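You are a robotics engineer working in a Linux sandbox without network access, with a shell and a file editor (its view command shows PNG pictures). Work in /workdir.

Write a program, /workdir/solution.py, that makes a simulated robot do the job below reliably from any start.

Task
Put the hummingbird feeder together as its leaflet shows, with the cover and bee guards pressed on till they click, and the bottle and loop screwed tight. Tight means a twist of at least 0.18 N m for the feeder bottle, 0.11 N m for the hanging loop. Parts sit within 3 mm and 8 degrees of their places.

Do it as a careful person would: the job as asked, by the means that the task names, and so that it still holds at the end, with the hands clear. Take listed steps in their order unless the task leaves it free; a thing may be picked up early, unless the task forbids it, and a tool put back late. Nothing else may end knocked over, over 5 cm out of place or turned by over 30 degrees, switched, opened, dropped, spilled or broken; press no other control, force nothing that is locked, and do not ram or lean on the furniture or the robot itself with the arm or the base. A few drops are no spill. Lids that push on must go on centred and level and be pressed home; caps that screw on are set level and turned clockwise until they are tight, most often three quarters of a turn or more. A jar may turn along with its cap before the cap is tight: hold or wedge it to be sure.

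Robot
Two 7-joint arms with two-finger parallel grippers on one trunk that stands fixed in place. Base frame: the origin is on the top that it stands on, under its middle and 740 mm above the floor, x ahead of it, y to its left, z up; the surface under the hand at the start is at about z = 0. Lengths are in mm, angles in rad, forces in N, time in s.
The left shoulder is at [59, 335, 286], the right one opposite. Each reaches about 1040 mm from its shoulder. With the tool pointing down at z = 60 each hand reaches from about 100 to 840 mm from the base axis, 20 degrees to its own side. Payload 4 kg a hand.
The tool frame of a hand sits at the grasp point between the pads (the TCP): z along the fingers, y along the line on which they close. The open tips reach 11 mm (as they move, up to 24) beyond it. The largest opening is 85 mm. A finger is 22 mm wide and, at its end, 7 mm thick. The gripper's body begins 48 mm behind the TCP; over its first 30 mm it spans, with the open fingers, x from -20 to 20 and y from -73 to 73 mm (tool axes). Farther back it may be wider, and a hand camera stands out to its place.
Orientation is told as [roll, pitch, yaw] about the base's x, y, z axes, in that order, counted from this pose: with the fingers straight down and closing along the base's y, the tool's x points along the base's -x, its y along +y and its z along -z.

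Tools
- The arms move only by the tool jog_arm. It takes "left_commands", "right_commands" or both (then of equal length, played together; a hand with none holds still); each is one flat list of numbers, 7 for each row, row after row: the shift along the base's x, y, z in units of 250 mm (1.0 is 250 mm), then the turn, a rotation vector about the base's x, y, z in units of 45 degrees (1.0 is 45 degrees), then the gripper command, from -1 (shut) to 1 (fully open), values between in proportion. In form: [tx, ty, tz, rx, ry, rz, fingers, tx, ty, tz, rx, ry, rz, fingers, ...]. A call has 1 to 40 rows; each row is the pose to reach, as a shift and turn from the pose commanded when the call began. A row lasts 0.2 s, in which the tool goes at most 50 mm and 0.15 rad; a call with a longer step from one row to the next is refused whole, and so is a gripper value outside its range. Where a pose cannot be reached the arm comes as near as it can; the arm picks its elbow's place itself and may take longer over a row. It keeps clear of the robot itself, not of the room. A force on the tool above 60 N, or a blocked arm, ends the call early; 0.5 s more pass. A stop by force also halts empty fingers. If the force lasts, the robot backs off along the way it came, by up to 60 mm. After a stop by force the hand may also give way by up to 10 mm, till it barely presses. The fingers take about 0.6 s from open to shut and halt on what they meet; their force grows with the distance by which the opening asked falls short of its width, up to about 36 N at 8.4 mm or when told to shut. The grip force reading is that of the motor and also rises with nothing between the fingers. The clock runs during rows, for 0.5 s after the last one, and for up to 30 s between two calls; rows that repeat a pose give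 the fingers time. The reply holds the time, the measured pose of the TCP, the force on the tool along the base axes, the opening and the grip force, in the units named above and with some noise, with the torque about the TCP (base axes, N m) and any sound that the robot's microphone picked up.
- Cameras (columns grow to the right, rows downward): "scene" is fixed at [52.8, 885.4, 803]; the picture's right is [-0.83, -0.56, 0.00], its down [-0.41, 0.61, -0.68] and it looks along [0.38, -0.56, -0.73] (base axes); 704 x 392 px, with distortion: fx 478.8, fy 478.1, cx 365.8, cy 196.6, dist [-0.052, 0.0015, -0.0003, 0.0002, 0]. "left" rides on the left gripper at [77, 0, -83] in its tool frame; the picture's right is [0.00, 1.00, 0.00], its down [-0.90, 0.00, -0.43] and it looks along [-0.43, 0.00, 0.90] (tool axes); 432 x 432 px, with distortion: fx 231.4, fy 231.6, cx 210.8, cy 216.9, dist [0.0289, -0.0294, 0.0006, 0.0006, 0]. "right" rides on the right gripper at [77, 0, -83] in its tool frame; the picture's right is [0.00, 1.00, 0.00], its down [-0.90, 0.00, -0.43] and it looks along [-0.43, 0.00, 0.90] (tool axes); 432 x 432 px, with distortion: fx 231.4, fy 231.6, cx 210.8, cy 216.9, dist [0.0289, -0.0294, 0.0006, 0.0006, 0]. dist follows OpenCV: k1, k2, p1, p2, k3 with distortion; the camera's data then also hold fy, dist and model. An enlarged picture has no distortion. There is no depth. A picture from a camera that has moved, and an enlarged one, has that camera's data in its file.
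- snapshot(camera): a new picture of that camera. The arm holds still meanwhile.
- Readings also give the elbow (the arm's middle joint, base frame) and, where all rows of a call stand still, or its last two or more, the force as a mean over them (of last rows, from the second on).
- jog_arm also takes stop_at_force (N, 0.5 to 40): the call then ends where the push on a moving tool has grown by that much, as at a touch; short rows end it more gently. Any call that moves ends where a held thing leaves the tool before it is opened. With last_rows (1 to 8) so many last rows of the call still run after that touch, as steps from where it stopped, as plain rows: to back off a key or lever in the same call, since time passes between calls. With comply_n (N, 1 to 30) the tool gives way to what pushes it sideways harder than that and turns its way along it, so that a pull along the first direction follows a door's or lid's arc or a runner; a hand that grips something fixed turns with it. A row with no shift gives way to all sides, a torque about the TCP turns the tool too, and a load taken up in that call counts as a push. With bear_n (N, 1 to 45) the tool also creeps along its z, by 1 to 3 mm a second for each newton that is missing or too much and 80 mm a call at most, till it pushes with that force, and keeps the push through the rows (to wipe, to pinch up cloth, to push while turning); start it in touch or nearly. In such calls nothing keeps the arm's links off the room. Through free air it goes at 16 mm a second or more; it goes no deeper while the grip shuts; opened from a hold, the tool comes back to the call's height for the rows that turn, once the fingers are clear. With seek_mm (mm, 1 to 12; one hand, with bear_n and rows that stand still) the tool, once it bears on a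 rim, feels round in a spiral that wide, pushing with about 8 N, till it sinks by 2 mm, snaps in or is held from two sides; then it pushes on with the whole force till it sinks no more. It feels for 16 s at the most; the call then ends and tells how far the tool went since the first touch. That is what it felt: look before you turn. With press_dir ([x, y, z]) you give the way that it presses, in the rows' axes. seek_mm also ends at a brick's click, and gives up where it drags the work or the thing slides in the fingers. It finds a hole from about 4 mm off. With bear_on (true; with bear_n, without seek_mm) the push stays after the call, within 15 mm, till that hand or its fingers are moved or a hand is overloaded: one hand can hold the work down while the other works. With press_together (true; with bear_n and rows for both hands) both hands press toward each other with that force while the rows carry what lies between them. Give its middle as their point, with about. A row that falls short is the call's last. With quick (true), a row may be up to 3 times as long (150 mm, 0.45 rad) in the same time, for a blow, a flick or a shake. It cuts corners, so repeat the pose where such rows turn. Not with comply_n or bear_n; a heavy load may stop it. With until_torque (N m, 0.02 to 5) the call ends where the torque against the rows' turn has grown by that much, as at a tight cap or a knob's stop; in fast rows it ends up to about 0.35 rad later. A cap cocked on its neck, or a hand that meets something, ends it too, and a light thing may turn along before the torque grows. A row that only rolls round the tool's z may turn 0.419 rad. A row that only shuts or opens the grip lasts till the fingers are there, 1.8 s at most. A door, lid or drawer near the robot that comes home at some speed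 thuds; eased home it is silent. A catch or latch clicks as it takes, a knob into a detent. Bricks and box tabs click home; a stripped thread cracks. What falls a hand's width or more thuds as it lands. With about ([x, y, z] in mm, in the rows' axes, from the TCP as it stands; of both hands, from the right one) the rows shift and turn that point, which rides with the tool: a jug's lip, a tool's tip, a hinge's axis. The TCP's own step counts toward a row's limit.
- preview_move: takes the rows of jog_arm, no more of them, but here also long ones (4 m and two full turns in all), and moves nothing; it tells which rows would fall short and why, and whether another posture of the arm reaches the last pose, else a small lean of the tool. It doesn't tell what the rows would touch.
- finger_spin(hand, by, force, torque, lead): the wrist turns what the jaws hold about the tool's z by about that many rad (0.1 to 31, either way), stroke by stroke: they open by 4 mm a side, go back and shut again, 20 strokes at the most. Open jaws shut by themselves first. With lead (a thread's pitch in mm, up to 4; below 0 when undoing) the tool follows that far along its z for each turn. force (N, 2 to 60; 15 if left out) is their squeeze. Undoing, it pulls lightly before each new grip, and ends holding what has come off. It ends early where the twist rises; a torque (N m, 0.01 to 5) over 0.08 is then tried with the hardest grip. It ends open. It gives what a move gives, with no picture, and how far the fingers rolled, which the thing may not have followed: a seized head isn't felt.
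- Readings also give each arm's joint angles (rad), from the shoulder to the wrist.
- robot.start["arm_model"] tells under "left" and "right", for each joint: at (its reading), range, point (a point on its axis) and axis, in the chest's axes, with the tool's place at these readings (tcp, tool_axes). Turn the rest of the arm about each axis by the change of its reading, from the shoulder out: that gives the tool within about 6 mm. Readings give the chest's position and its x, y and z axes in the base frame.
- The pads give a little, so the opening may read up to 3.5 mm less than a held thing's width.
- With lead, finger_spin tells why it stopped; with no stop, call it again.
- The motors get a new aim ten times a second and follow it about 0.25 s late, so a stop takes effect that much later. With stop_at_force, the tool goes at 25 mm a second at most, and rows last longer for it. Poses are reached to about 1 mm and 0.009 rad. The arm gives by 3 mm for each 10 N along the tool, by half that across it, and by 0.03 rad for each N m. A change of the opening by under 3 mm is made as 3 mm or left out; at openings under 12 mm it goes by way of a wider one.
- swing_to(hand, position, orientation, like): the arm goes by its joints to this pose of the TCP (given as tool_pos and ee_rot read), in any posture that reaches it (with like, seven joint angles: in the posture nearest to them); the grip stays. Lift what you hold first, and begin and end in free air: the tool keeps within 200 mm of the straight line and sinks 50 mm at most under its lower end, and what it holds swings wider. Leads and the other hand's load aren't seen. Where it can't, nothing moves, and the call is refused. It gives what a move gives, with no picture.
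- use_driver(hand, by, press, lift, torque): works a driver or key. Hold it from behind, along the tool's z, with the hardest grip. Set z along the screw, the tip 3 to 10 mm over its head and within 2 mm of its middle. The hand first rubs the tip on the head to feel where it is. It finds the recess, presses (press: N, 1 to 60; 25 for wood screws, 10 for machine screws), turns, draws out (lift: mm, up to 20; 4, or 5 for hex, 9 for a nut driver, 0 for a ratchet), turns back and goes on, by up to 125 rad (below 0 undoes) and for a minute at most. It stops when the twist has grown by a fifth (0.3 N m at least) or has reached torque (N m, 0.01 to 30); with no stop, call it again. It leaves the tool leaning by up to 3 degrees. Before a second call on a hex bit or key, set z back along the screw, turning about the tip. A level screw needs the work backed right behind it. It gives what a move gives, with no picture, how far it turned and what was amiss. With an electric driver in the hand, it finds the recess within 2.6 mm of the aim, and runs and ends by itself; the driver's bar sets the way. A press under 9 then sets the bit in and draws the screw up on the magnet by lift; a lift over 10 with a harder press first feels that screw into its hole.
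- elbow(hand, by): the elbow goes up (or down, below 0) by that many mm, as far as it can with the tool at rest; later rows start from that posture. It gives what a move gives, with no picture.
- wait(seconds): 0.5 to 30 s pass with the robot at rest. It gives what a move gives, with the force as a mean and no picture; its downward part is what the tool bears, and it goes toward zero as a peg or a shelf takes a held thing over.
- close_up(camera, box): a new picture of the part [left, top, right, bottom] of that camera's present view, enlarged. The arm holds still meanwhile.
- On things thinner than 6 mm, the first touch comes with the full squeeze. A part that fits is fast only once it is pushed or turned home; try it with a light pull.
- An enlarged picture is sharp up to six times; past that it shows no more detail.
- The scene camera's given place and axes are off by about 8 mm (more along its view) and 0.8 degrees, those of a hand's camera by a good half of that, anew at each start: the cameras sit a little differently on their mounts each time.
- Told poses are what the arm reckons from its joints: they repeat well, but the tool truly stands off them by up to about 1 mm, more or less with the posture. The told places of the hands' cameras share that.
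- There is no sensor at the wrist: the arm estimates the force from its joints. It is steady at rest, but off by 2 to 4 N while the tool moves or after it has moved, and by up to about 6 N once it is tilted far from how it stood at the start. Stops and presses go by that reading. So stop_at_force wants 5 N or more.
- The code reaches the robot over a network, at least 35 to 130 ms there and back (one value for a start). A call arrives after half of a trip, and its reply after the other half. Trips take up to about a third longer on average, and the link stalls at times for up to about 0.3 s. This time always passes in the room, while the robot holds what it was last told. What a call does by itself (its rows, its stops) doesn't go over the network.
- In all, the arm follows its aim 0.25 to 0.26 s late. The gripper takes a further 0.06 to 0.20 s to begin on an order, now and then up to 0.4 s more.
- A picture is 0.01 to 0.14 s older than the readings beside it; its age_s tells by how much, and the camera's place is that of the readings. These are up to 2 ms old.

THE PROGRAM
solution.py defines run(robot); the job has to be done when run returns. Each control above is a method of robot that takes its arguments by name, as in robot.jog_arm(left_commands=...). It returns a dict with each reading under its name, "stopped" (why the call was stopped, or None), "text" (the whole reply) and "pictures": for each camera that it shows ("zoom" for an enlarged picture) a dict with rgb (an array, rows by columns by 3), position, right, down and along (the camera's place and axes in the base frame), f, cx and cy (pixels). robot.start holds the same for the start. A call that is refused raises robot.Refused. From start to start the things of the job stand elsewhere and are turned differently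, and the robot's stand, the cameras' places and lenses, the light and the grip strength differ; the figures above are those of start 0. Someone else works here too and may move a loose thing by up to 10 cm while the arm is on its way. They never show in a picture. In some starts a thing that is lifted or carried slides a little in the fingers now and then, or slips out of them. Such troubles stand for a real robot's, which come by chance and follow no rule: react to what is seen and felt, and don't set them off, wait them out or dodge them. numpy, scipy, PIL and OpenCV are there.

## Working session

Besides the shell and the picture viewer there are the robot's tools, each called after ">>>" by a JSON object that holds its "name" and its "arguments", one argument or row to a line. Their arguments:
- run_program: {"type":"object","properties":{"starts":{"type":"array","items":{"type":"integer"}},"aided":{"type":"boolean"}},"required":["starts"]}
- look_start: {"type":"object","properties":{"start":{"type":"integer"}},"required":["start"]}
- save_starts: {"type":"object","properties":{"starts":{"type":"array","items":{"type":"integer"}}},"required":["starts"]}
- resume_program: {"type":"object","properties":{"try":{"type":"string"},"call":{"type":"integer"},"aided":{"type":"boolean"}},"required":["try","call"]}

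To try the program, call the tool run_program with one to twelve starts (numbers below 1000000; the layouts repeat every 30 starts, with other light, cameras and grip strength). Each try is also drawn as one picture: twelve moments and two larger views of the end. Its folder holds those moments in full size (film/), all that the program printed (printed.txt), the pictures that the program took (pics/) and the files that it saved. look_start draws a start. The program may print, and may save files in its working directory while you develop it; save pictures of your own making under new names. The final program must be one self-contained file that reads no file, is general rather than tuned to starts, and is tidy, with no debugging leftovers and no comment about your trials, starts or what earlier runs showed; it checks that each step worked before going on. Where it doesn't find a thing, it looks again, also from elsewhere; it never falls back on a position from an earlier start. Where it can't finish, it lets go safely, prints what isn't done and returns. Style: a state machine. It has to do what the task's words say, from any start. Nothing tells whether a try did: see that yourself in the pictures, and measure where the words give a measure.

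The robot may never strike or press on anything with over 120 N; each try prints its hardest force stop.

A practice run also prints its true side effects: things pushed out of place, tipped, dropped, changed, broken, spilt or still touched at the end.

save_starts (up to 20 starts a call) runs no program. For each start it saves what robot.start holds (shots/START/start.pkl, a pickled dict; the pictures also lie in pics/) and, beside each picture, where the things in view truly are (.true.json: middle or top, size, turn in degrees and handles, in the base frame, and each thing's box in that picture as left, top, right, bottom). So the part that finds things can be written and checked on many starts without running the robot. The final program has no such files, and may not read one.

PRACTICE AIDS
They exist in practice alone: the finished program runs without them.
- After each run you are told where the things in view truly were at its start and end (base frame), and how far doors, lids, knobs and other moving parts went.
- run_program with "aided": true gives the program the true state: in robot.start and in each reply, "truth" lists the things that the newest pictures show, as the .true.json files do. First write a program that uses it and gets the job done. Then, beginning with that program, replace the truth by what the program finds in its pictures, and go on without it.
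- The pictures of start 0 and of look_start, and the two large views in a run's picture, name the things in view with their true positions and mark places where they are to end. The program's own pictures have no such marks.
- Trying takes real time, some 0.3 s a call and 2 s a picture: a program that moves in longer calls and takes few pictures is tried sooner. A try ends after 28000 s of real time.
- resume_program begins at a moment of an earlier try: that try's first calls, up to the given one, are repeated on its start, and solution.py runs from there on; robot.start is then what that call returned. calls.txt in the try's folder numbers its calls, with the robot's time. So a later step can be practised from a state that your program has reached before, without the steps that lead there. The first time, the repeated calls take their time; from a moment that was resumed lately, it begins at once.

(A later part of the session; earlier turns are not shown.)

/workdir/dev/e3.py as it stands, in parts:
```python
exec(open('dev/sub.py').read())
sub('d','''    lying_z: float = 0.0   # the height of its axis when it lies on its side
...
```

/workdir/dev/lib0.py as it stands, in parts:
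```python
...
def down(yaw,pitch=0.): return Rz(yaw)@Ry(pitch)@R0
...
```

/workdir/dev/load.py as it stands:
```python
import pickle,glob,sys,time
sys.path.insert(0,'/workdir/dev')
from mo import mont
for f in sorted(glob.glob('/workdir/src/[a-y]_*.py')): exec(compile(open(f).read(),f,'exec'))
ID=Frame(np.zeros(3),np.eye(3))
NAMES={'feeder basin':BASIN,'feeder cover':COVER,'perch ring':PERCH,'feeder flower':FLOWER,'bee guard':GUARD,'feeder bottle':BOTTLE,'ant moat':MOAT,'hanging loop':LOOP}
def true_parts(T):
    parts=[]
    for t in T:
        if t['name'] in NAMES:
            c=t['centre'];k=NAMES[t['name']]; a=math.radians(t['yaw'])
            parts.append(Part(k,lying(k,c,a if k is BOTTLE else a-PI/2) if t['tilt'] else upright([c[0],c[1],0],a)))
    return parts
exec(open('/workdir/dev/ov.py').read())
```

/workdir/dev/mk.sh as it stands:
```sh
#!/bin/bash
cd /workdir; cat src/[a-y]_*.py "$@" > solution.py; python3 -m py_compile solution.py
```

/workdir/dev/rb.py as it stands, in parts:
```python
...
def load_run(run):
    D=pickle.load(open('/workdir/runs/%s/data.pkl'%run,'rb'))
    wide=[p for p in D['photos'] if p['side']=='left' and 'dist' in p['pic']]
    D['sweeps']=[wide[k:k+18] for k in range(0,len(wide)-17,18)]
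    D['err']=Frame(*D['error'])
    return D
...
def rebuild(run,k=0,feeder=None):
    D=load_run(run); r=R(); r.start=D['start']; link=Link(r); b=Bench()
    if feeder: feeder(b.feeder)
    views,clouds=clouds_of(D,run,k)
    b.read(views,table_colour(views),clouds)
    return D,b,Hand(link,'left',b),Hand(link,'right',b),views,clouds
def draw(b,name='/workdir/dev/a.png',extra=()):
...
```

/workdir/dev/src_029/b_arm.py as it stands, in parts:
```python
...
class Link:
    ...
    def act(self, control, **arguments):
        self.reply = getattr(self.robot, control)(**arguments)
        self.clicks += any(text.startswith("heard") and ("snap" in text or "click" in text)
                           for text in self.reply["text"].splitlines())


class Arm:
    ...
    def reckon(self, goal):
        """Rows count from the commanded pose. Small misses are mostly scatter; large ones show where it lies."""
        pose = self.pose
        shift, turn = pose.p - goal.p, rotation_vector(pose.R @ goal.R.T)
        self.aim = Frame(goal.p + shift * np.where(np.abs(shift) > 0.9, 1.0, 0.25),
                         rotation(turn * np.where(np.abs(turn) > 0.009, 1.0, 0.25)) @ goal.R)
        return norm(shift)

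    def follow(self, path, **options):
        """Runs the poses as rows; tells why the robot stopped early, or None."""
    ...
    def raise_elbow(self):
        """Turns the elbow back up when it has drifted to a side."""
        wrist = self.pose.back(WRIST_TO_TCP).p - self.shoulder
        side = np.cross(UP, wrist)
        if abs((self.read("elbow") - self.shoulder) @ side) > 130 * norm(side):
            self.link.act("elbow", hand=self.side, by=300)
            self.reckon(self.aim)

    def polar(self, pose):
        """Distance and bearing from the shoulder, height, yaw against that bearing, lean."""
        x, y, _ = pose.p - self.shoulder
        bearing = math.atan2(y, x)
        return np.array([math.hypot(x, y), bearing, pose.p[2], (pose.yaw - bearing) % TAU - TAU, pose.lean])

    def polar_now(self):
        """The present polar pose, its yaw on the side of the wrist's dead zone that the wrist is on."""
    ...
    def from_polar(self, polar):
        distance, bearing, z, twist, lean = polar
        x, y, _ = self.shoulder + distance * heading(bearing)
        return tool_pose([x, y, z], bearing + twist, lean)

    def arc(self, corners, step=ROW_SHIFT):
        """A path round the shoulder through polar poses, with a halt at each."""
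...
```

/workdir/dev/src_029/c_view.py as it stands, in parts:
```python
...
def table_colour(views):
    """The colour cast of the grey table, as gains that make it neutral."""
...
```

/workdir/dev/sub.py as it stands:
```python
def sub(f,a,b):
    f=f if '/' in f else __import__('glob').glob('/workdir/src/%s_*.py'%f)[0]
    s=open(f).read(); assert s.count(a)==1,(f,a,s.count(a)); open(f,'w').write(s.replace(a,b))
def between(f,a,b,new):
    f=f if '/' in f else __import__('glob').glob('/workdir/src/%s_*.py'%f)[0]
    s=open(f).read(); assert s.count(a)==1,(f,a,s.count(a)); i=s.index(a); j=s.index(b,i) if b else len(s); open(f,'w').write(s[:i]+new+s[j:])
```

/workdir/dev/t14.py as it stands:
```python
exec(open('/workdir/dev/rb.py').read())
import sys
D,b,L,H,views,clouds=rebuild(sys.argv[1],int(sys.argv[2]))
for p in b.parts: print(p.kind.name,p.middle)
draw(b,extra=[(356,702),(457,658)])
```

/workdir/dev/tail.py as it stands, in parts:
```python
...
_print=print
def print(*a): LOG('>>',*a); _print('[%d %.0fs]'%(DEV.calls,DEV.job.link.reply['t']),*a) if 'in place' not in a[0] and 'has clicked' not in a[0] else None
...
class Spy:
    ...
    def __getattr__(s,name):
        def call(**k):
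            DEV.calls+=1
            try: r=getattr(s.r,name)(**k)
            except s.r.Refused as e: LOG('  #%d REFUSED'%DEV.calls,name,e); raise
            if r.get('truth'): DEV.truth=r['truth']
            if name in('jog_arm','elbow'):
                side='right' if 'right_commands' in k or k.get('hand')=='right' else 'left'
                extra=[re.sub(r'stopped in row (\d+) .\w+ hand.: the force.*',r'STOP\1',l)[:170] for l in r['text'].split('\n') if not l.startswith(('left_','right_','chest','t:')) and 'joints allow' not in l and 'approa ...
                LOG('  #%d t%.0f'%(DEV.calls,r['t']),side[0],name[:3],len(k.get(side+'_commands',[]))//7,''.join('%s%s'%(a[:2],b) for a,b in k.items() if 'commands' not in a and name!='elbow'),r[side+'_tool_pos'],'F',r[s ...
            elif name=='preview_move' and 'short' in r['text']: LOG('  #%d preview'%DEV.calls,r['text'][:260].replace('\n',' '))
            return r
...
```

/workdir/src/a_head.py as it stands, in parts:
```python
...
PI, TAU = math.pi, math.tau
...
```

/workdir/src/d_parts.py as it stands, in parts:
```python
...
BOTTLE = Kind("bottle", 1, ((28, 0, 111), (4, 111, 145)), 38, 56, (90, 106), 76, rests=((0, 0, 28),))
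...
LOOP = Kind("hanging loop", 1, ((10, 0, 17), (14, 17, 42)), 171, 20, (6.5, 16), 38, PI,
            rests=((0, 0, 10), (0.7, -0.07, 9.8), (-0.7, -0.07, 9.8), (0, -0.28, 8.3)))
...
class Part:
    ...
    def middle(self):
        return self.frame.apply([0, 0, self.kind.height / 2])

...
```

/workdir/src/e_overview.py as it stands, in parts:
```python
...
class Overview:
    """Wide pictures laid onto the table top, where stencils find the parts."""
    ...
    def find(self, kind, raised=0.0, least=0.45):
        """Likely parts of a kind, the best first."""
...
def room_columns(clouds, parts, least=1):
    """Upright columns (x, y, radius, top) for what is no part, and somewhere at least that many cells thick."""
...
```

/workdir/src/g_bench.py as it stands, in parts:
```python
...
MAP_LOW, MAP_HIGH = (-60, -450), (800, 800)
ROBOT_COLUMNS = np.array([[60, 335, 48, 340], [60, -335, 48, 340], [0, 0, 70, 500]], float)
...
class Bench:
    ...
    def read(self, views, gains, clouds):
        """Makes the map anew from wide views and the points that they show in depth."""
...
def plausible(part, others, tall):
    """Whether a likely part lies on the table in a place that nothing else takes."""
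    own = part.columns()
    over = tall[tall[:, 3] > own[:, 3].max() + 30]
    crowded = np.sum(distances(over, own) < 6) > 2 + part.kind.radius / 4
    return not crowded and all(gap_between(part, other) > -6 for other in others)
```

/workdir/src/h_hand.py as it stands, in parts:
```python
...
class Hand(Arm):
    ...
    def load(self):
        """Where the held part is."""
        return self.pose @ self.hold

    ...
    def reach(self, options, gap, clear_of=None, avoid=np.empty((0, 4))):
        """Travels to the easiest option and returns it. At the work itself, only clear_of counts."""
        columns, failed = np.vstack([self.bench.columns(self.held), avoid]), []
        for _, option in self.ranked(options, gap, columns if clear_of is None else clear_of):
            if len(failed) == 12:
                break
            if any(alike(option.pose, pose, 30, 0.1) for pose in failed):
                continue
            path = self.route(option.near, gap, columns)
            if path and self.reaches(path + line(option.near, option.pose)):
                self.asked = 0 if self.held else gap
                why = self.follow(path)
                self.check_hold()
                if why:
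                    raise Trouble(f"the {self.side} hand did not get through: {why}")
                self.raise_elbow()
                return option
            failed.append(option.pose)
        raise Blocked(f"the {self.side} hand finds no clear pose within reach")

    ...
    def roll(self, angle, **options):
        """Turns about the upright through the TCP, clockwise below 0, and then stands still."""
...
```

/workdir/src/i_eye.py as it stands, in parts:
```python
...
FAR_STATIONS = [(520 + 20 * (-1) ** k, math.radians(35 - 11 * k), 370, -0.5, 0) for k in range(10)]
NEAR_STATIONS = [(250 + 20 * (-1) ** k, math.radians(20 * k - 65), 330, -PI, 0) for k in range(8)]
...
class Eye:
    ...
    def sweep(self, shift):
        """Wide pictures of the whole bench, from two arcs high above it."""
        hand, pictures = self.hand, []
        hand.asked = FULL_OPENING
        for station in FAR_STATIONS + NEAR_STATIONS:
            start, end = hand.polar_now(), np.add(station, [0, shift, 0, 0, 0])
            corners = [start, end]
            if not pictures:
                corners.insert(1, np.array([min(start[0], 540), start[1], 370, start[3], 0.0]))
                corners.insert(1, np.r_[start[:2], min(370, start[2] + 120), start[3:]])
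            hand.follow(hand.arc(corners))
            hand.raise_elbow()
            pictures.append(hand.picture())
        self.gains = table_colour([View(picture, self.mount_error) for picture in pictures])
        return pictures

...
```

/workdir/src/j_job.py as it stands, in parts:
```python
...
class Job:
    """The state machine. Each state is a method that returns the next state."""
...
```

View /workdir/dev/a.png

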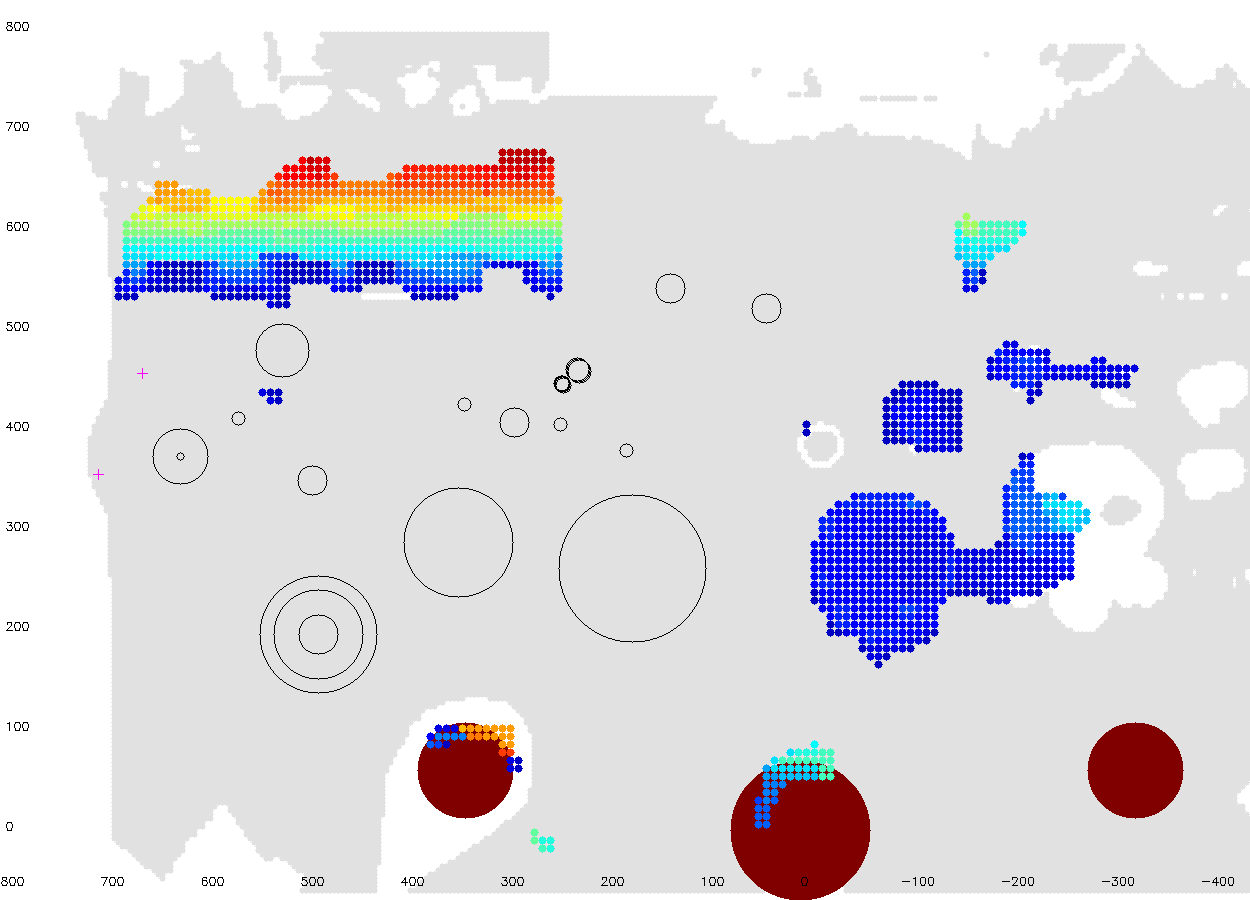

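```bash
cd /workdir; sed -n '310,322p' runs/034_start3/log.txt | cut -c1-200; sed -n '165,171p;288,294p' runs/034_start0/log.txt | cut -c1-200; python3 dev/t14.py 034_start3 1 >/dev/null
```

```text
   reached left [197.2  29.8  28.2] twist -1.41 lean -23 cost 4.4
  #263 t398 l jog 2  [211.1, 40.0, 67.1] F [-0.3, 0.2, -0.2] g 44.0
  #264 t402 l jog 15 st8 [197.3, 30.4, 27.6] F [0.8, 0.5, 0.0] g 44.0
  #265 t403 l jog 3  [197.5, 30.5, 28.8] F [1.1, 1.0, 0.6] g 19.6
  #267 t406 l jog 12  [181.3, -191.2, 82.3] F [1.2, -0.8, -0.4] g 19.6
  #268 t408 l elb 0  [181.5, -191.1, 82.3] F [0.9, -0.3, -0.7] g 19.6
   reached left [ 180.6 -191.3   35.2] twist -0.50 lean -7 cost 2.4
  #269 t409 l jog 2  [180.9, -192.0, 56.0] F [0.8, -0.6, 3.3] g 19.6
  #270 t411 l jog 14 st6 [180.0, -197.7, 54.5] F [1.4, -0.7, 2.1] g 19.6 STOP6
     foot [ 173.1 -221.4   32.7]
  #271 t412 l jog 2  [180.2, -197.0, 54.8] F [1.5, -0.6, 1.9] g 19.6
  #272 t413 l jog 3  [179.7, -196.1, 53.0] F [0.9, -0.4, -1.7] g 44.4
  #273 t414 l jog 2  [179.7, -195.4, 98.5] F [0.6, 0.1, -0.6] g 44.4
   reached left [465.3 199.1  26.6] twist -4.29 lean -45 cost 0.0
  #146 t233 l jog 2  [468.6, 168.8, 56.5] F [0.9, 0.5, 2.1] g 44.0
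  #147 t236 l jog 15 st8 [465.4, 199.1, 26.2] F [0.9, 0.6, 2.5] g 44.0
  #148 t238 l jog 3  [465.7, 198.7, 26.7] F [1.9, 0.2, 4.2] g 6.0
  #149 t239 l jog 3  [465.8, 198.7, 26.6] F [0.6, 1.1, 2.4] g 44.0
  #150 t240 l jog 3  [469.3, 163.1, 61.7] F [1.4, 1.4, 1.7] g 44.0
>> loop drop -> the fingers did not get a good hold of the hanging loop
   reached left [445.9 348.8  22.4] twist -1.09 lean 48 cost 0.1
  #242 t405 l jog 2  [446.5, 348.2, 41.0] F [2.1, 0.9, 1.5] g 14.8
  #243 t408 l jog 13 st6 [446.7, 348.1, 24.7] F [1.7, -0.3, 1.5] g 14.8 STOP11
     foot [436.4 365.8   5.4]
  #244 t409 l jog 2  [446.5, 348.1, 24.7] F [1.6, -0.2, 1.2] g 14.8
  #245 t410 l jog 3  [446.4, 348.1, 24.7] F [1.1, 0.1, 0.7] g 36.8
  #246 t411 l jog 2  [445.8, 348.5, 70.3] F [1.6, -0.4, -0.5] g 36.8
```

View /workdir/dev/a.png

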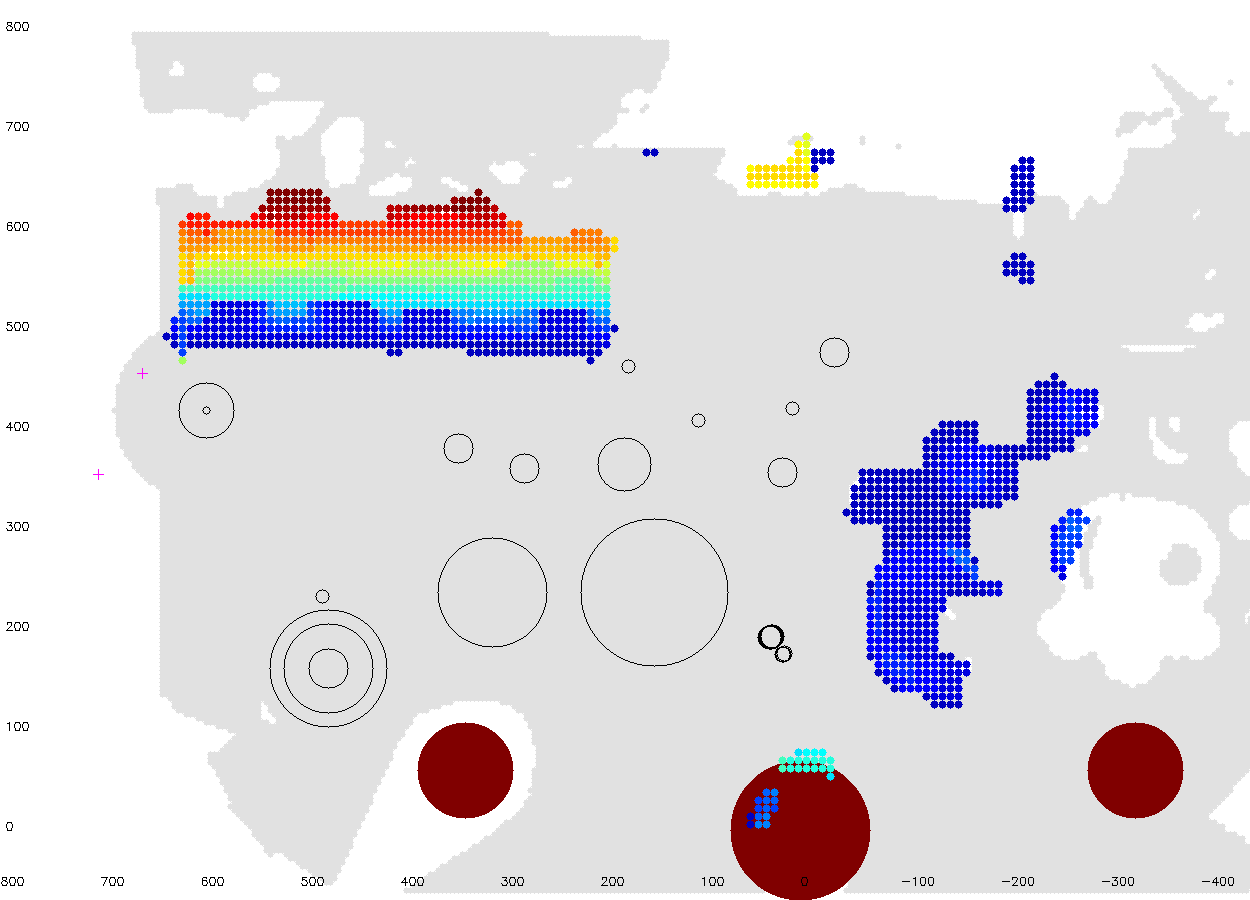

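```bash
cd /workdir; cat > dev/t15.py <<'E'
exec(open('/workdir/dev/rb.py').read())
D,b,L,H,views,clouds=rebuild('034_start4',2)
ov=Overview(views,table_colour(views),MAP_LOW,MAP_HIGH,ROBOT_COLUMNS[:1])
tall=room_columns(clouds,[])
import builtins
_s=sorted
def sorted(x,**k):
    r=_s(x,**k)
    if r and isinstance(r[0],tuple): print([(round(s,2),p.middle[:2].tolist(),p.stands) for s,p in r[:5]])
    return r
for kind in (BOTTLE,LOOP):
    for h in ov.find(kind): print(kind.name,h.middle,h.stands,plausible(h,[],tall))
draw(b,extra=[(452,623),(372,158)])
E
python3 dev/t15.py
```

```text
[(np.float32(0.91), [418.0, 60.0], np.True_), (np.float32(0.77), [474.0, 550.0], np.True_), (np.float32(0.65), [656.0, 276.0], np.True_), (np.float32(0.56), [450.0, 618.0], np.True_), (np.float32(0.56), [240.0, 481.99999999999994], np.False_)]
bottle [418.   60.   72.5] True True
bottle [474.  550.   72.5] True True
bottle [656.  276.   72.5] True True
bottle [450.  618.   72.5] True True
bottle [240. 482.  28.] False True
bottle [ 92. 506.  28.] False True
bottle [ 76. 540.  28.] False True
bottle [ 74. 580.  28.] False True
bottle [272. 594.  28.] False True
bottle [120. 482.  28.] False True
bottle [162. 462.  28.] False True
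[(np.float32(0.6), [372.0, 164.0], np.False_), (np.float32(0.59), [650.0, 368.0], np.False_), (np.float32(0.54), [368.0, 156.0], np.True_), (np.float32(0.51), [362.0, 144.0], np.False_), (np.float32(0.47), [598.0, 294.0], np.False_)]
hanging loop [372. 164.  10.] False True
hanging loop [650. 368.  10.] False True
hanging loop [368. 156.  21.] True True
hanging loop [362. 144.  10.] False True
hanging loop [598. 294.  10.] False True
hanging loop [642. 228.  21.] True True
hanging loop [656. 390.  10.] False True
```

View /workdir/dev/a.png

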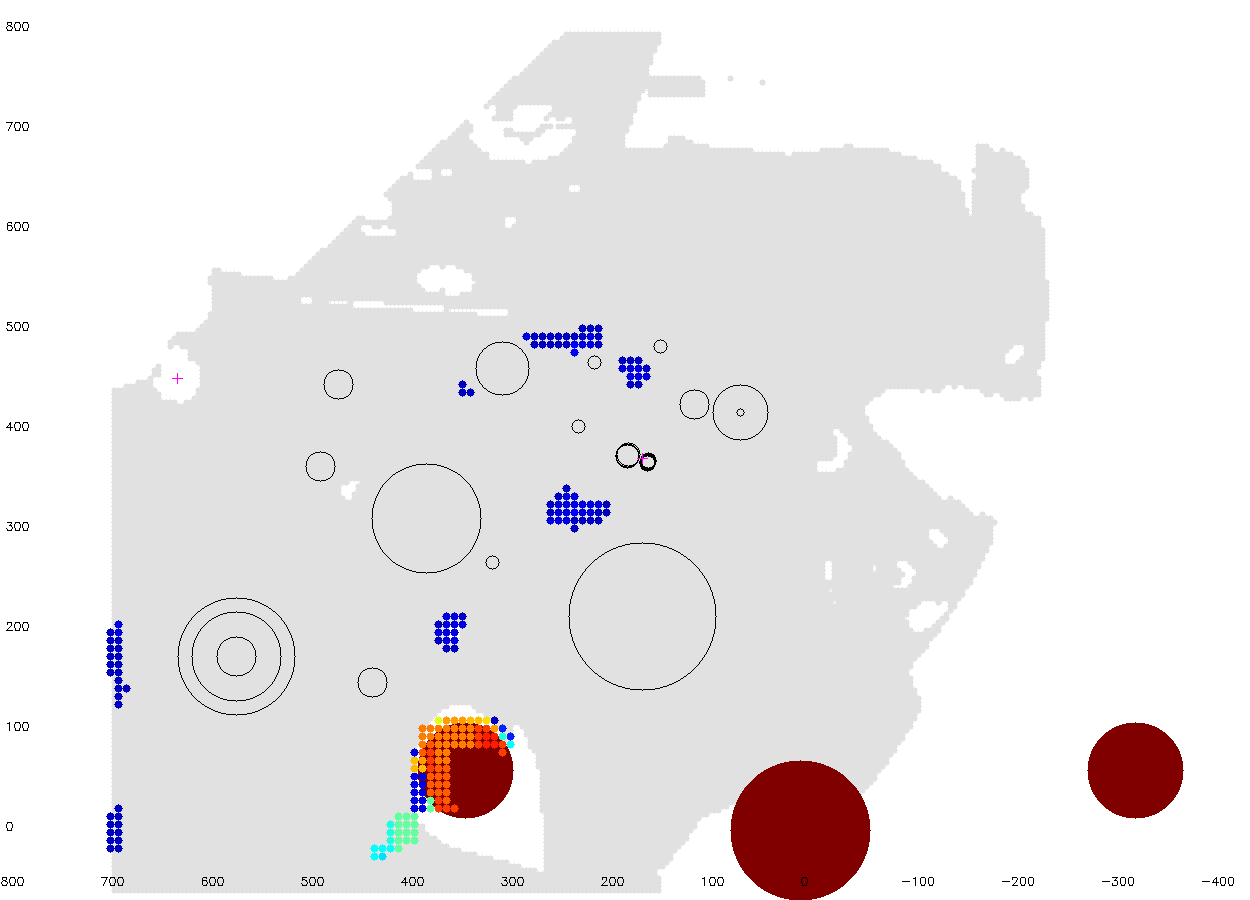

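```bash
cd /workdir; sed -i "s/if p\['side'\]=='left' and 'dist' in p\['pic'\]\]/if p['side']=='left' and 'dist' in p['pic'] and p['pic']['position'][2]>385]/" dev/rb.py; rm -f dev/cache_034*; python3 dev/t15.py
```

```text
[(np.float32(0.91), [268.0, -154.0], np.True_), (np.float32(0.76), [242.0, 481.99999999999994], np.False_), (np.float32(0.71), [450.0, 618.0], np.True_), (np.float32(0.65), [656.0, 278.0], np.True_), (np.float32(0.56), [248.0, 518.0], np.False_)]
bottle [ 268.  -154.    72.5] True True
bottle [242. 482.  28.] False True
bottle [450.  618.   72.5] True True
bottle [656.  278.   72.5] True True
bottle [248. 518.  28.] False True
bottle [236. 348.  28.] False True
bottle [386. 364.  28.] False True
bottle [216. 378.  28.] False True
bottle [404. 406.  28.] False True
bottle [402. 444.  28.] False True
bottle [386. 478.  28.] False True
bottle [360. 504.  28.] False True
bottle [326. 520.  28.] False True
bottle [ 94. 506.  28.] False True
bottle [ 78. 540.  28.] False True
bottle [418.   60.   72.5] True True
[(np.float32(0.76), [362.0, 152.0], np.False_), (np.float32(0.69), [370.0, 158.0], np.True_), (np.float32(0.67), [382.0, 162.0], np.False_), (np.float32(0.58), [650.0, 368.0], np.False_), (np.float32(0.49), [270.0, -82.0], np.False_)]
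hanging loop [362. 152.  10.] False True
hanging loop [370. 158.  21.] True True
hanging loop [382. 162.  10.] False True
hanging loop [650. 368.  10.] False True
hanging loop [270. -82.  10.] False True
hanging loop [598. 294.  10.] False True
hanging loop [274. -90.  21.] True True
hanging loop [644. 226.  21.] True True
```

View /workdir/dev/a.png

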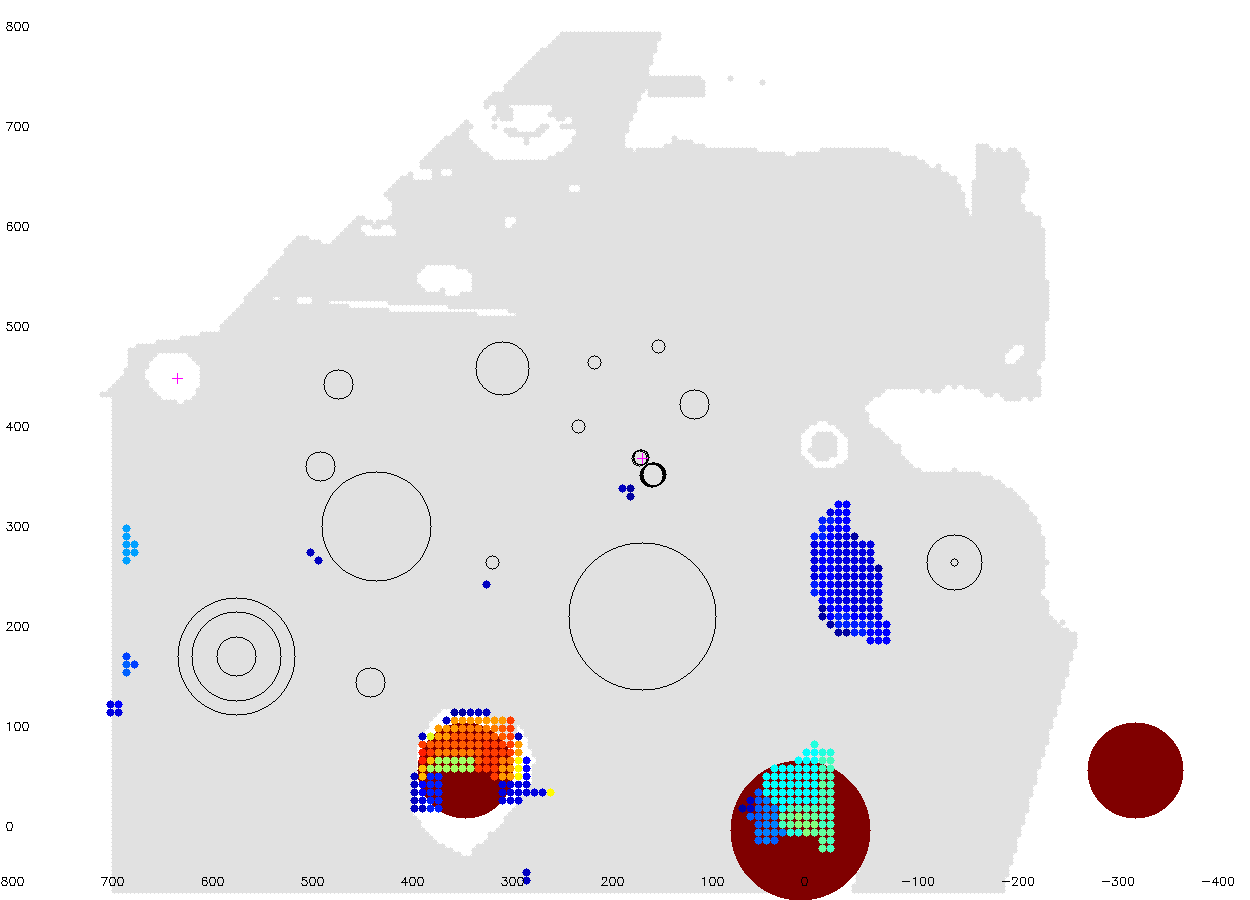

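```bash
cd /workdir; python3 - <<'E'
exec(open('/workdir/dev/rb.py').read())
D=load_run('034_start4')
for p in D['photos']:
    if p['side']=='left' and 'dist' in p['pic'] and p['call']>290: print(p['call'],np.round(p['pic']['position']),np.round(p['pic']['along'],2))
E
sed -n '374,408p' runs/034_start4/log.txt | cut -c1-220
```

```text
296 [356. 114. 185.] [ 0.2  0.5 -0.9]
315 [439. 120. 159.] [-0.4  0.2 -0.9]
318 [530. 315. 452.] [-0.3 -0.3 -0.9]
321 [530. 316. 452.] [-0.3 -0.3 -0.9]
324 [530. 318. 451.] [-0.3 -0.3 -0.9]
327 [530. 319. 451.] [-0.3 -0.3 -0.9]
330 [528. 319. 451.] [-0.3 -0.3 -0.9]
333 [528. 319. 450.] [-0.3 -0.3 -0.9]
336 [528. 319. 450.] [-0.3 -0.3 -0.9]
339 [527. 319. 449.] [-0.3 -0.3 -0.9]
342 [527. 318. 449.] [-0.3 -0.3 -0.9]
345 [525. 317. 450.] [-0.3 -0.3 -0.9]
348 [310.  36. 423.] [-0.3  0.3 -0.9]
351 [280.  73. 416.] [-0.3  0.3 -0.9]
354 [362. 159. 413.] [-0.4  0.2 -0.9]
357 [363. 278. 412.] [-0.4  0.1 -0.9]
359 [401. 394. 412.] [-0.4 -0.1 -0.9]
361 [325. 485. 413.] [-0.4 -0.2 -0.9]
363 [282. 598. 413.] [-0.3 -0.3 -0.9]
366 [163. 619. 413.] [-0.1 -0.4 -0.9]
== RESURVEY
== SURVEY None real 606
  #316 t482 l jog 37  [471.3, 265.0, 369.1] F [0.0, 1.5, -1.0] g 84.7 left hand out of reach, approached as far as the arm can: row 19 (row 19: joint 6, 7 at its end (1 is at the shoulder); short by 17.0 mm and 0.14 rad)
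  #317 t482 l elb 0  [471.1, 264.7, 369.4] F [0.2, 1.5, -1.1] g 84.7
  #319 t483 l jog 18  [472.2, 265.7, 369.4] F [-0.6, 1.4, -1.5] g 84.7 left hand out of reach, approached as far as the arm can: row 1 (row 1: joint 6, 7 at its end (1 is at the shoulder); short by 12.0 mm and 0.122 rad)
  #320 t484 l elb 0  [472.2, 265.6, 369.3] F [-0.6, 1.4, -1.5] g 84.7
  #322 t485 l jog 16  [472.0, 266.8, 368.3] F [-0.1, 0.9, -1.9] g 84.7 left hand out of reach, approached as far as the arm can: row 1 (row 1: joint 6, 7 at its end (1 is at the shoulder); short by 11.0 mm and 0.14 rad)
  #323 t486 l elb 0  [472.1, 266.8, 368.3] F [-0.1, 0.9, -1.9] g 84.7
  #325 t487 l jog 15  [471.6, 268.0, 368.3] F [1.0, -0.9, -1.5] g 84.7 left hand out of reach, approached as far as the arm can: row 1 (row 1: joint 6, 7 at its end (1 is at the shoulder); short by 7.0 mm and 0.122 rad)
  #326 t487 l elb 0  [471.6, 267.9, 368.2] F [1.1, -0.9, -1.5] g 84.7
  #328 t488 l jog 13  [471.5, 267.6, 367.1] F [0.7, -0.5, -1.2] g 84.7 left hand out of reach, approached as far as the arm can: row 1 (row 1: joint 6, 7 at its end (1 is at the shoulder); short by 11.0 mm and 0.14 rad)
  #329 t489 l elb 0  [471.5, 267.7, 367.1] F [0.7, -0.5, -1.1] g 84.7
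  #331 t490 l jog 12  [471.6, 267.7, 366.6] F [0.4, 0.1, -0.9] g 84.7 left hand out of reach, approached as far as the arm can: row 1 (row 1: joint 6, 7 at its end (1 is at the shoulder); short by 13.0 mm and 0.122 rad)
  #332 t491 l elb 0  [471.7, 267.6, 366.3] F [0.4, 0.2, -0.9] g 84.7
  #334 t492 l jog 11  [471.6, 267.6, 366.4] F [0.4, 0.1, -0.9] g 84.7 left hand out of reach, approached as far as the arm can: row 1 (row 1: joint 6, 7 at its end (1 is at the shoulder); short by 23.0 mm and 0.122 rad)
  #335 t492 l elb 0  [471.7, 267.6, 366.4] F [0.4, 0.2, -0.9] g 84.7
  #337 t493 l jog 9  [470.3, 267.5, 365.3] F [0.8, 1.6, -1.3] g 84.7 left hand out of reach, approached as far as the arm can: row 1 (row 1: joint 6, 7 at its end (1 is at the shoulder); short by 36.0 mm and 0.14 rad)
  #338 t494 l elb 0  [470.4, 267.5, 365.3] F [0.8, 1.8, -1.3] g 84.7
  #340 t495 l jog 12  [470.7, 266.4, 365.4] F [1.3, 1.6, -2.3] g 84.7 left hand out of reach, approached as far as the arm can: row 1 (row 1: joint 6, 7 at its end (1 is at the shoulder); short by 34.0 mm and 0.087 rad)
  #341 t496 l elb 0  [470.7, 266.4, 365.4] F [1.3, 1.7, -2.2] g 84.7
  #343 t497 l jog 13  [469.7, 265.0, 365.2] F [1.0, 3.5, -1.2] g 84.7 left hand out of reach, approached as far as the arm can: row 1 (row 1: joint 6, 7 at its end (1 is at the shoulder); short by 36.0 mm and 0.052 rad)
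  #344 t498 l elb 0  [469.8, 265.2, 365.3] F [1.0, 3.5, -1.2] g 84.7
  #346 t500 l jog 15  [248.8, 84.0, 339.5] F [0.5, 2.0, -1.6] g 84.7 left hand out of reach, approached as far as the arm can: row 11 (row 11: the arm would meet the robot's body; short by 24.0 mm and 0.14 rad)
  #347 t501 l elb 0  [249.3, 84.0, 339.6] F [0.5, 2.0, -1.6] g 84.7
  #349 t503 l jog 3  [224.6, 128.1, 333.0] F [0.7, 3.3, -2.1] g 84.7 left hand out of reach, approached as far as the arm can: row 2 (row 2: the arm would meet the robot's body; short by 31.0 mm and 0.07 rad)
  #350 t504 l elb 0  [224.7, 128.0, 333.0] F [0.6, 3.4, -2.0] g 84.7
  #352 t505 l jog 4  [294.9, 197.3, 330.3] F [1.0, 1.4, -0.7] g 84.7
  #353 t508 l elb 0  [294.8, 197.1, 330.2] F [0.7, 0.7, -2.9] g 84.7
  #355 t509 l jog 4  [285.9, 291.6, 329.5] F [1.9, 1.6, 0.4] g 84.7
  #356 t511 l elb 0  [286.3, 291.4, 329.6] F [1.7, 3.2, -2.3] g 84.7
  #358 t512 l jog 4  [325.5, 379.6, 329.5] F [0.5, 1.0, -1.3] g 84.7
  #360 t514 l jog 4  [257.7, 446.2, 330.0] F [1.2, -0.1, -1.7] g 84.7
  #362 t515 l jog 4  [231.7, 538.8, 330.5] F [0.6, 1.2, -1.3] g 84.7
  #364 t517 l jog 4  [136.7, 545.9, 330.4] F [1.4, 1.6, 0.9] g 84.7
  #365 t518 l elb 0  [136.8, 546.9, 330.1] F [1.5, -0.5, -2.1] g 84.7
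```

```bash
cd /workdir; ls runs/034_start4 | grep -v fit_; sed -n '280,318p' runs/034_start4/calls.txt | cut -c1-200 | head -8; python3 - <<'E'
import pickle,numpy as np
D=pickle.load(open('runs/034_start4/data.pkl','rb'))
m=D['start']['arm_model']['left']; print({k:m[k] for k in m}); print(D['start']['left_joint angles'])
E
sed -n '336,373p' runs/034_start4/log.txt | grep "#" | grep -v fit | cut -c1-200
```

```text
calls.txt
data.pkl
film
film.png
log.txt
pics
printed.txt
solution.py
280 419.4 s preview_move
281 424.5 s jog_arm
282 424.6 s close_up
283 428.8 s preview_move
284 430.5 s jog_arm
285 431.5 s jog_arm
286 435.0 s jog_arm
287 436.6 s jog_arm
{'at': [-0.35849, 0.44576, 0.37996, 1.45334, -0.16773, 1.27549, -2.38813], 'range': [[-3.05433, 3.05433], [-2.19911, 2.19911], [-3.05433, 3.05433], [0.03491, 2.53073], [-3.05433, 3.05433], [-2.04204, 2.04204], [-3.05433, 3.05433]], 'point': [[60.0, 330.0, -128.3], [58.1, 335.0, 0.0], [140.8, 372.8, 189.9], [229.9, 399.9, 378.6], [379.3, 531.5, 316.8], [453.3, 600.7, 285.9], [453.2, 600.5, 118.4]], 'axis': [[0.0, 0.0, -1.0], [-0.3508, 0.9365, 0.0], [0.4038, 0.1513, 0.9023], [-0.6392, 0.7523, 0.1599], [0.6974, 0.6546, -0.2919], [-0.6843, 0.7292, 0.0003], [-0.0009, -0.0004, -1.0]], 'slides': [False, False, False, False, False, False, False], 'tcp': [453.1, 600.5, -23.6], 'tool_axes': [[-1.0, -0.0002, 0.0009], [-0.0002, 1.0, -0.0004], [-0.0009, -0.0004, -1.0]]}
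[-0.358, 0.445, 0.38, 1.454, -0.168, 1.276, -2.388]
  #285 t432 l jog 2  [344.9, 189.6, 60.5] F [-1.0, 3.5, -0.5] g 44.4
  #286 t435 l jog 14 st8 [332.2, 211.2, 27.4] F [-0.2, 3.6, 0.1] g 44.4
  #287 t437 l jog 3  [332.1, 211.8, 28.0] F [-0.4, 5.0, 2.4] g 26.4
  #289 t444 l jog 25  [365.2, 140.2, 82.9] F [0.8, 1.7, -1.9] g 26.4
  #290 t446 l elb 0  [365.2, 140.1, 82.9] F [1.8, 0.2, -0.6] g 26.4
  #291 t447 l jog 2  [365.1, 140.5, 53.8] F [-0.3, 2.3, -1.7] g 26.4
  #292 t450 l jog 13 st6 [365.5, 139.8, 29.5] F [1.0, 1.8, 1.5] g 26.1
  #293 t451 l jog 2  [365.4, 139.8, 29.5] F [1.0, 1.7, 1.2] g 26.1
  #294 t452 l jog 3  [365.4, 139.8, 29.5] F [0.7, 1.8, 0.7] g 43.5
  #295 t454 l jog 2  [364.5, 139.8, 75.0] F [2.3, 1.8, -0.9] g 43.5
  #298 t458 l jog 21  [372.4, 158.2, 95.0] F [-0.1, -0.4, -0.8] g 37.7
  #301 t460 l jog 4  [368.7, 154.1, 94.9] F [0.4, 1.5, -1.8] g 37.7
  #304 t461 l jog 2  [368.7, 154.3, 94.8] F [0.9, 1.4, -1.9] g 37.7
  #305 t462 l jog 2  [368.6, 154.8, 71.9] F [1.7, 1.8, -0.8] g 37.7
  #306 t466 l jog 14 st8 [369.3, 154.8, 30.7] F [0.8, -0.1, -1.9] g 37.7
  #307 t467 l jog 3  [369.3, 154.8, 30.8] F [0.8, -0.1, -1.6] g 20.0
  #309 t469 l jog 5  [371.8, 158.4, 81.2] F [1.5, 1.5, -0.6] g 20.0
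  #310 t470 l jog 2  [370.9, 158.7, 53.4] F [2.6, 2.5, -0.4] g 20.0
  #311 t474 l jog 14 st6 [371.7, 157.5, 30.9] F [2.6, 1.0, 0.6] g 20.0 STOP14
  #312 t474 l jog 2  [371.7, 157.5, 30.9] F [2.6, 1.0, -0.1] g 20.0
  #313 t476 l jog 3  [371.6, 157.8, 30.8] F [1.7, -0.3, -1.1] g 38.0
  #314 t477 l jog 2  [371.6, 158.3, 76.1] F [-0.1, 2.7, -2.0] g 38.0
```

```bash
cd /workdir; sed -i "s/'g',r\[side+'_finger_gap'\],/'g',r[side+'_finger_gap'],'J',np.round(r[side+'_joint angles'],1),/" dev/tail.py; cat > dev/tail_j.py <<'E'
def test(job):
    h=job.hand
    _print(h.read('joint angles'),h.read('elbow'),h.polar_now())
    start=h.polar_now()
    h.follow(h.arc([start,np.r_[start[:2],200,start[3:]],np.r_[start[:2],370,start[3:]]])); _print(h.read('joint angles'),h.read('elbow'))
    for tw in (-2.5,-1.8,-1.2,-0.5):
        s=h.polar_now(); h.follow(h.arc([s,np.r_[s[:3],tw,0]])); _print(tw,h.read('joint angles'),h.read('elbow'))
Job.run=test
E
dev/mk.sh dev/tail.py dev/tail_j.py
```

```text
(no output)
```

>>> {"name": "resume_program", "arguments": {
  "try": "034_start4",
  "call": 314
}}

```text
start 4: the program crashed; ended at 477 s after 0 calls; force stops 0; side effects: none; picture: runs/035_start4/film.png
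truly, at the start (base frame, mm): feeder basin middle [317.0, 371.0, 12.0], turned -143.0 degrees; perch ring middle [214.0, 157.0, 12.0], turned 163.0 degrees; feeder flower middle [445.0, 462.0, 5.0], turned -158.0 degrees; feeder flower middle [365.0, 480.0, 5.0], turned 88.0 degrees; feeder flower middle [147.0, 429.0, 5.0], turned 174.0 degrees; feeder flower middle [426.0, 108.0, 5.0], turned 93.0 degrees; ant moat middle [462.0, 299.0, 11.0], turned -78.0 degrees; feeder cover middle [172.0, 567.0, 17.0], turned 32.0 degrees; bee guard middle [197.0, 353.0, 7.0], turned 86.0 degrees; bee guard middle [495.0, 204.0, 7.0], turned 149.0 degrees; bee guard middle [386.0, 185.0, 7.0], turned 37.0 degrees; bee guard middle [470.0, 142.0, 7.0], turned 63.0 degrees; feeder bottle middle [425.0, 597.0, 28.0], turned -175.0 degrees; hanging loop middle [342.0, 155.0, 10.0], turned -178.0 degrees; feeder leaflet middle [627.0, 447.0, 133.0], turned -93.0 degrees; sealing ring middle [385.0, -20.0, 5.0], turned -90.0 degrees
truly, at the end (base frame, mm): feeder basin middle [304.0, 426.0, 12.0], turned -142.0 degrees; perch ring middle [214.0, 157.0, 12.0], turned 163.0 degrees; feeder flower middle [445.0, 462.0, 5.0], turned -158.0 degrees; feeder flower middle [365.0, 480.0, 5.0], turned 88.0 degrees; feeder flower middle [147.0, 429.0, 5.0], turned 174.0 degrees; feeder flower middle [426.0, 108.0, 5.0], turned 93.0 degrees; ant moat middle [462.0, 299.0, 11.0], turned -78.0 degrees; feeder cover middle [172.0, 567.0, 17.0], turned 32.0 degrees; bee guard middle [404.0, 222.0, 7.0], turned 60.0 degrees; bee guard middle [468.0, 207.0, 7.0], turned 146.0 degrees; bee guard middle [269.0, 307.0, 7.0], turned -103.0 degrees; bee guard middle [484.0, 142.0, 7.0], turned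 93.0 degrees; feeder bottle middle [452.0, 623.0, 73.0], turned -96.0 degrees; hanging loop middle [372.0, 158.0, 21.0], turned -31.0 degrees; sealing ring middle [385.0, -20.0, 5.0], turned -90.0 degrees; fountain bowl middle [265.0, -85.0, 14.0], turned -90.0 degrees
Traceback (most recent call last):
  File "solution.py", line 1967, in run
    DEV.job=job=Job(Spy(robot))
                ~~~^^^^^^^^^^^^
  File "solution.py", line 1509, in __init__
    self.eye = Eye(self.hand)
               ~~~^^^^^^^^^^^
  File "solution.py", line 1364, in __init__
    self.lens = hand.link.robot.start["pictures"][hand.side]
                ~~~~~~~~~~~~~~~~~~~~~~~~~~~~~~~~~^^^^^^^^^^^
KeyError: 'left'
```

```bash
cd /workdir; cat >> dev/tail_j.py <<'E'
_run=run
def run(robot):
    D=pickle.load(open('/workdir/runs/034_start4/data.pkl','rb'))
    robot.start['pictures']=D['start']['pictures']; robot.start.setdefault('arm_model',D['start']['arm_model'])
    _run(robot)
E
dev/mk.sh dev/tail.py dev/tail_j.py
```

```text
(no output)
```

>>> {"name": "resume_program", "arguments": {
  "try": "034_start4",
  "call": 314
}}

```text
start 4: the program ran to its end; ended at 484 s after 5 calls; force stops 0; side effects: none; picture: runs/036_start4/film.png
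truly, at the start (base frame, mm): feeder basin middle [317.0, 371.0, 12.0], turned -143.0 degrees; perch ring middle [214.0, 157.0, 12.0], turned 163.0 degrees; feeder flower middle [445.0, 462.0, 5.0], turned -158.0 degrees; feeder flower middle [365.0, 480.0, 5.0], turned 88.0 degrees; feeder flower middle [147.0, 429.0, 5.0], turned 174.0 degrees; feeder flower middle [426.0, 108.0, 5.0], turned 93.0 degrees; ant moat middle [462.0, 299.0, 11.0], turned -78.0 degrees; feeder cover middle [172.0, 567.0, 17.0], turned 32.0 degrees; bee guard middle [197.0, 353.0, 7.0], turned 86.0 degrees; bee guard middle [495.0, 204.0, 7.0], turned 149.0 degrees; bee guard middle [386.0, 185.0, 7.0], turned 37.0 degrees; bee guard middle [470.0, 142.0, 7.0], turned 63.0 degrees; feeder bottle middle [425.0, 597.0, 28.0], turned -175.0 degrees; hanging loop middle [342.0, 155.0, 10.0], turned -178.0 degrees; feeder leaflet middle [627.0, 447.0, 133.0], turned -93.0 degrees; sealing ring middle [385.0, -20.0, 5.0], turned -90.0 degrees
truly, at the end (base frame, mm): feeder basin middle [304.0, 426.0, 12.0], turned -142.0 degrees; perch ring middle [214.0, 157.0, 12.0], turned 163.0 degrees; feeder flower middle [445.0, 462.0, 5.0], turned -158.0 degrees; feeder flower middle [365.0, 480.0, 5.0], turned 88.0 degrees; feeder flower middle [147.0, 429.0, 5.0], turned 174.0 degrees; feeder flower middle [426.0, 108.0, 5.0], turned 93.0 degrees; ant moat middle [462.0, 299.0, 11.0], turned -78.0 degrees; feeder cover middle [172.0, 567.0, 17.0], turned 32.0 degrees; bee guard middle [404.0, 222.0, 7.0], turned 60.0 degrees; bee guard middle [468.0, 207.0, 7.0], turned 146.0 degrees; bee guard middle [269.0, 307.0, 7.0], turned -103.0 degrees; bee guard middle [484.0, 142.0, 7.0], turned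 93.0 degrees; feeder bottle middle [452.0, 623.0, 73.0], turned -96.0 degrees; hanging loop middle [372.0, 158.0, 21.0], turned -31.0 degrees; sealing ring middle [385.0, -20.0, 5.0], turned -90.0 degrees; lid middle [770.0, 30.0, 354.0], turned 170.0 degrees
[1.049, 0.578, 0.757, 2.145, 2.485, -0.661, -2.45] [182.9, 131.0, 635.9] [355.7  -0.5  76.2  -3.2   0. ]
[1.648, 0.429, 1.71, 1.578, 2.712, -1.627, -2.566] [59.0, 149.0, 666.1]
-2.5 [1.574, 0.634, 1.92, 1.58, 2.536, -1.765, -2.995] [72.9, 75.9, 621.1]
-1.8 [1.384, 0.92, 2.201, 1.58, 2.328, -2.049, -3.056] [138.0, 1.0, 537.0]
-1.2 [1.382, 0.92, 2.203, 1.585, 2.33, -2.049, -3.06] [138.9, 1.1, 537.2]
-0.5 [1.381, 0.922, 2.204, 1.587, 2.33, -2.049, -3.063] [139.1, 1.0, 536.1]
```

```bash
cd /workdir; cp -r src dev/src_034; cat > dev/e1.py <<'E'
exec(open('dev/sub.py').read())
sub('b','''    def polar(self, pose):''','''    def climb(self, z, distance):
        """Goes up to that height, and there to that distance from the shoulder with the fingers straight down."""
        start = self.polar_now()
        self.follow(self.arc([start, np.r_[start[:2], max(start[2], min(z, start[2] + 120)), start[3:]],
                              np.array([min(start[0], distance), start[1], z, start[3], 0.0])]))

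    def unflip(self):
        """Steep leans can leave the wrist flipped over, which costs it its roll. Swings it back, high in the air."""
        joints = self.read("joint angles")
        if joints[5] < 0 and abs(joints[4]) > PI / 2:
            self.climb(420, 400)
            bearing = self.polar_now()[1]
            goal = self.from_polar([380, bearing, 420, -PI, 0])
            self.link.act("swing_to", hand=self.side, position=[float(v) for v in goal.p - self.offset],
                          orientation=[0.0, 0.0, goal.yaw], like=[-bearing, 0.3, 0.0, 1.1, 0.0, 1.7, 0.0])
            self.reckon(goal)

    def polar(self, pose):''')
sub('h','''        columns, failed = np.vstack''','''        self.unflip()
        columns, failed = np.vstack''')
between('i','''        for station in FAR_STATIONS + NEAR_STATIONS:''','''            hand.raise_elbow()''','''        hand.climb(370, 540)
        for station in FAR_STATIONS + NEAR_STATIONS:
            hand.unflip()
            hand.follow(hand.arc([hand.polar_now(), np.add(station, [0, shift, 0, 0, 0])]))
''')
E
cat dev/sub.py; python3 dev/e1.py; grep -n "def sweep" -A14 src/i_eye.py
```

```text
def sub(f,a,b):
    f=f if '/' in f else __import__('glob').glob('/workdir/src/%s_*.py'%f)[0]
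    s=open(f).read(); assert s.count(a)==1,(f,a,s.count(a)); open(f,'w').write(s.replace(a,b))
def between(f,a,b,new):
    f=f if '/' in f else __import__('glob').glob('/workdir/src/%s_*.py'%f)[0]
    s=open(f).read(); assert s.count(a)==1,(f,a,s.count(a)); i=s.index(a); j=s.index(b,i) if b else len(s); open(f,'w').write(s[:i]+new+s[j:])
68:    def sweep(self, shift):
69-        """Wide pictures of the whole bench, from two arcs high above it."""
70-        hand, pictures = self.hand, []
71-        hand.asked = FULL_OPENING
72-        hand.climb(370, 540)
73-        for station in FAR_STATIONS + NEAR_STATIONS:
74-            hand.unflip()
75-            hand.follow(hand.arc([hand.polar_now(), np.add(station, [0, shift, 0, 0, 0])]))
76-            hand.raise_elbow()
77-            pictures.append(hand.picture())
78-        self.gains = table_colour([View(picture, self.mount_error) for picture in pictures])
79-        return pictures
80-
81-    def study(self, pictures):
82-        """Hands the bench the views of a sweep, with the points that neighbours among them show in depth."""
```

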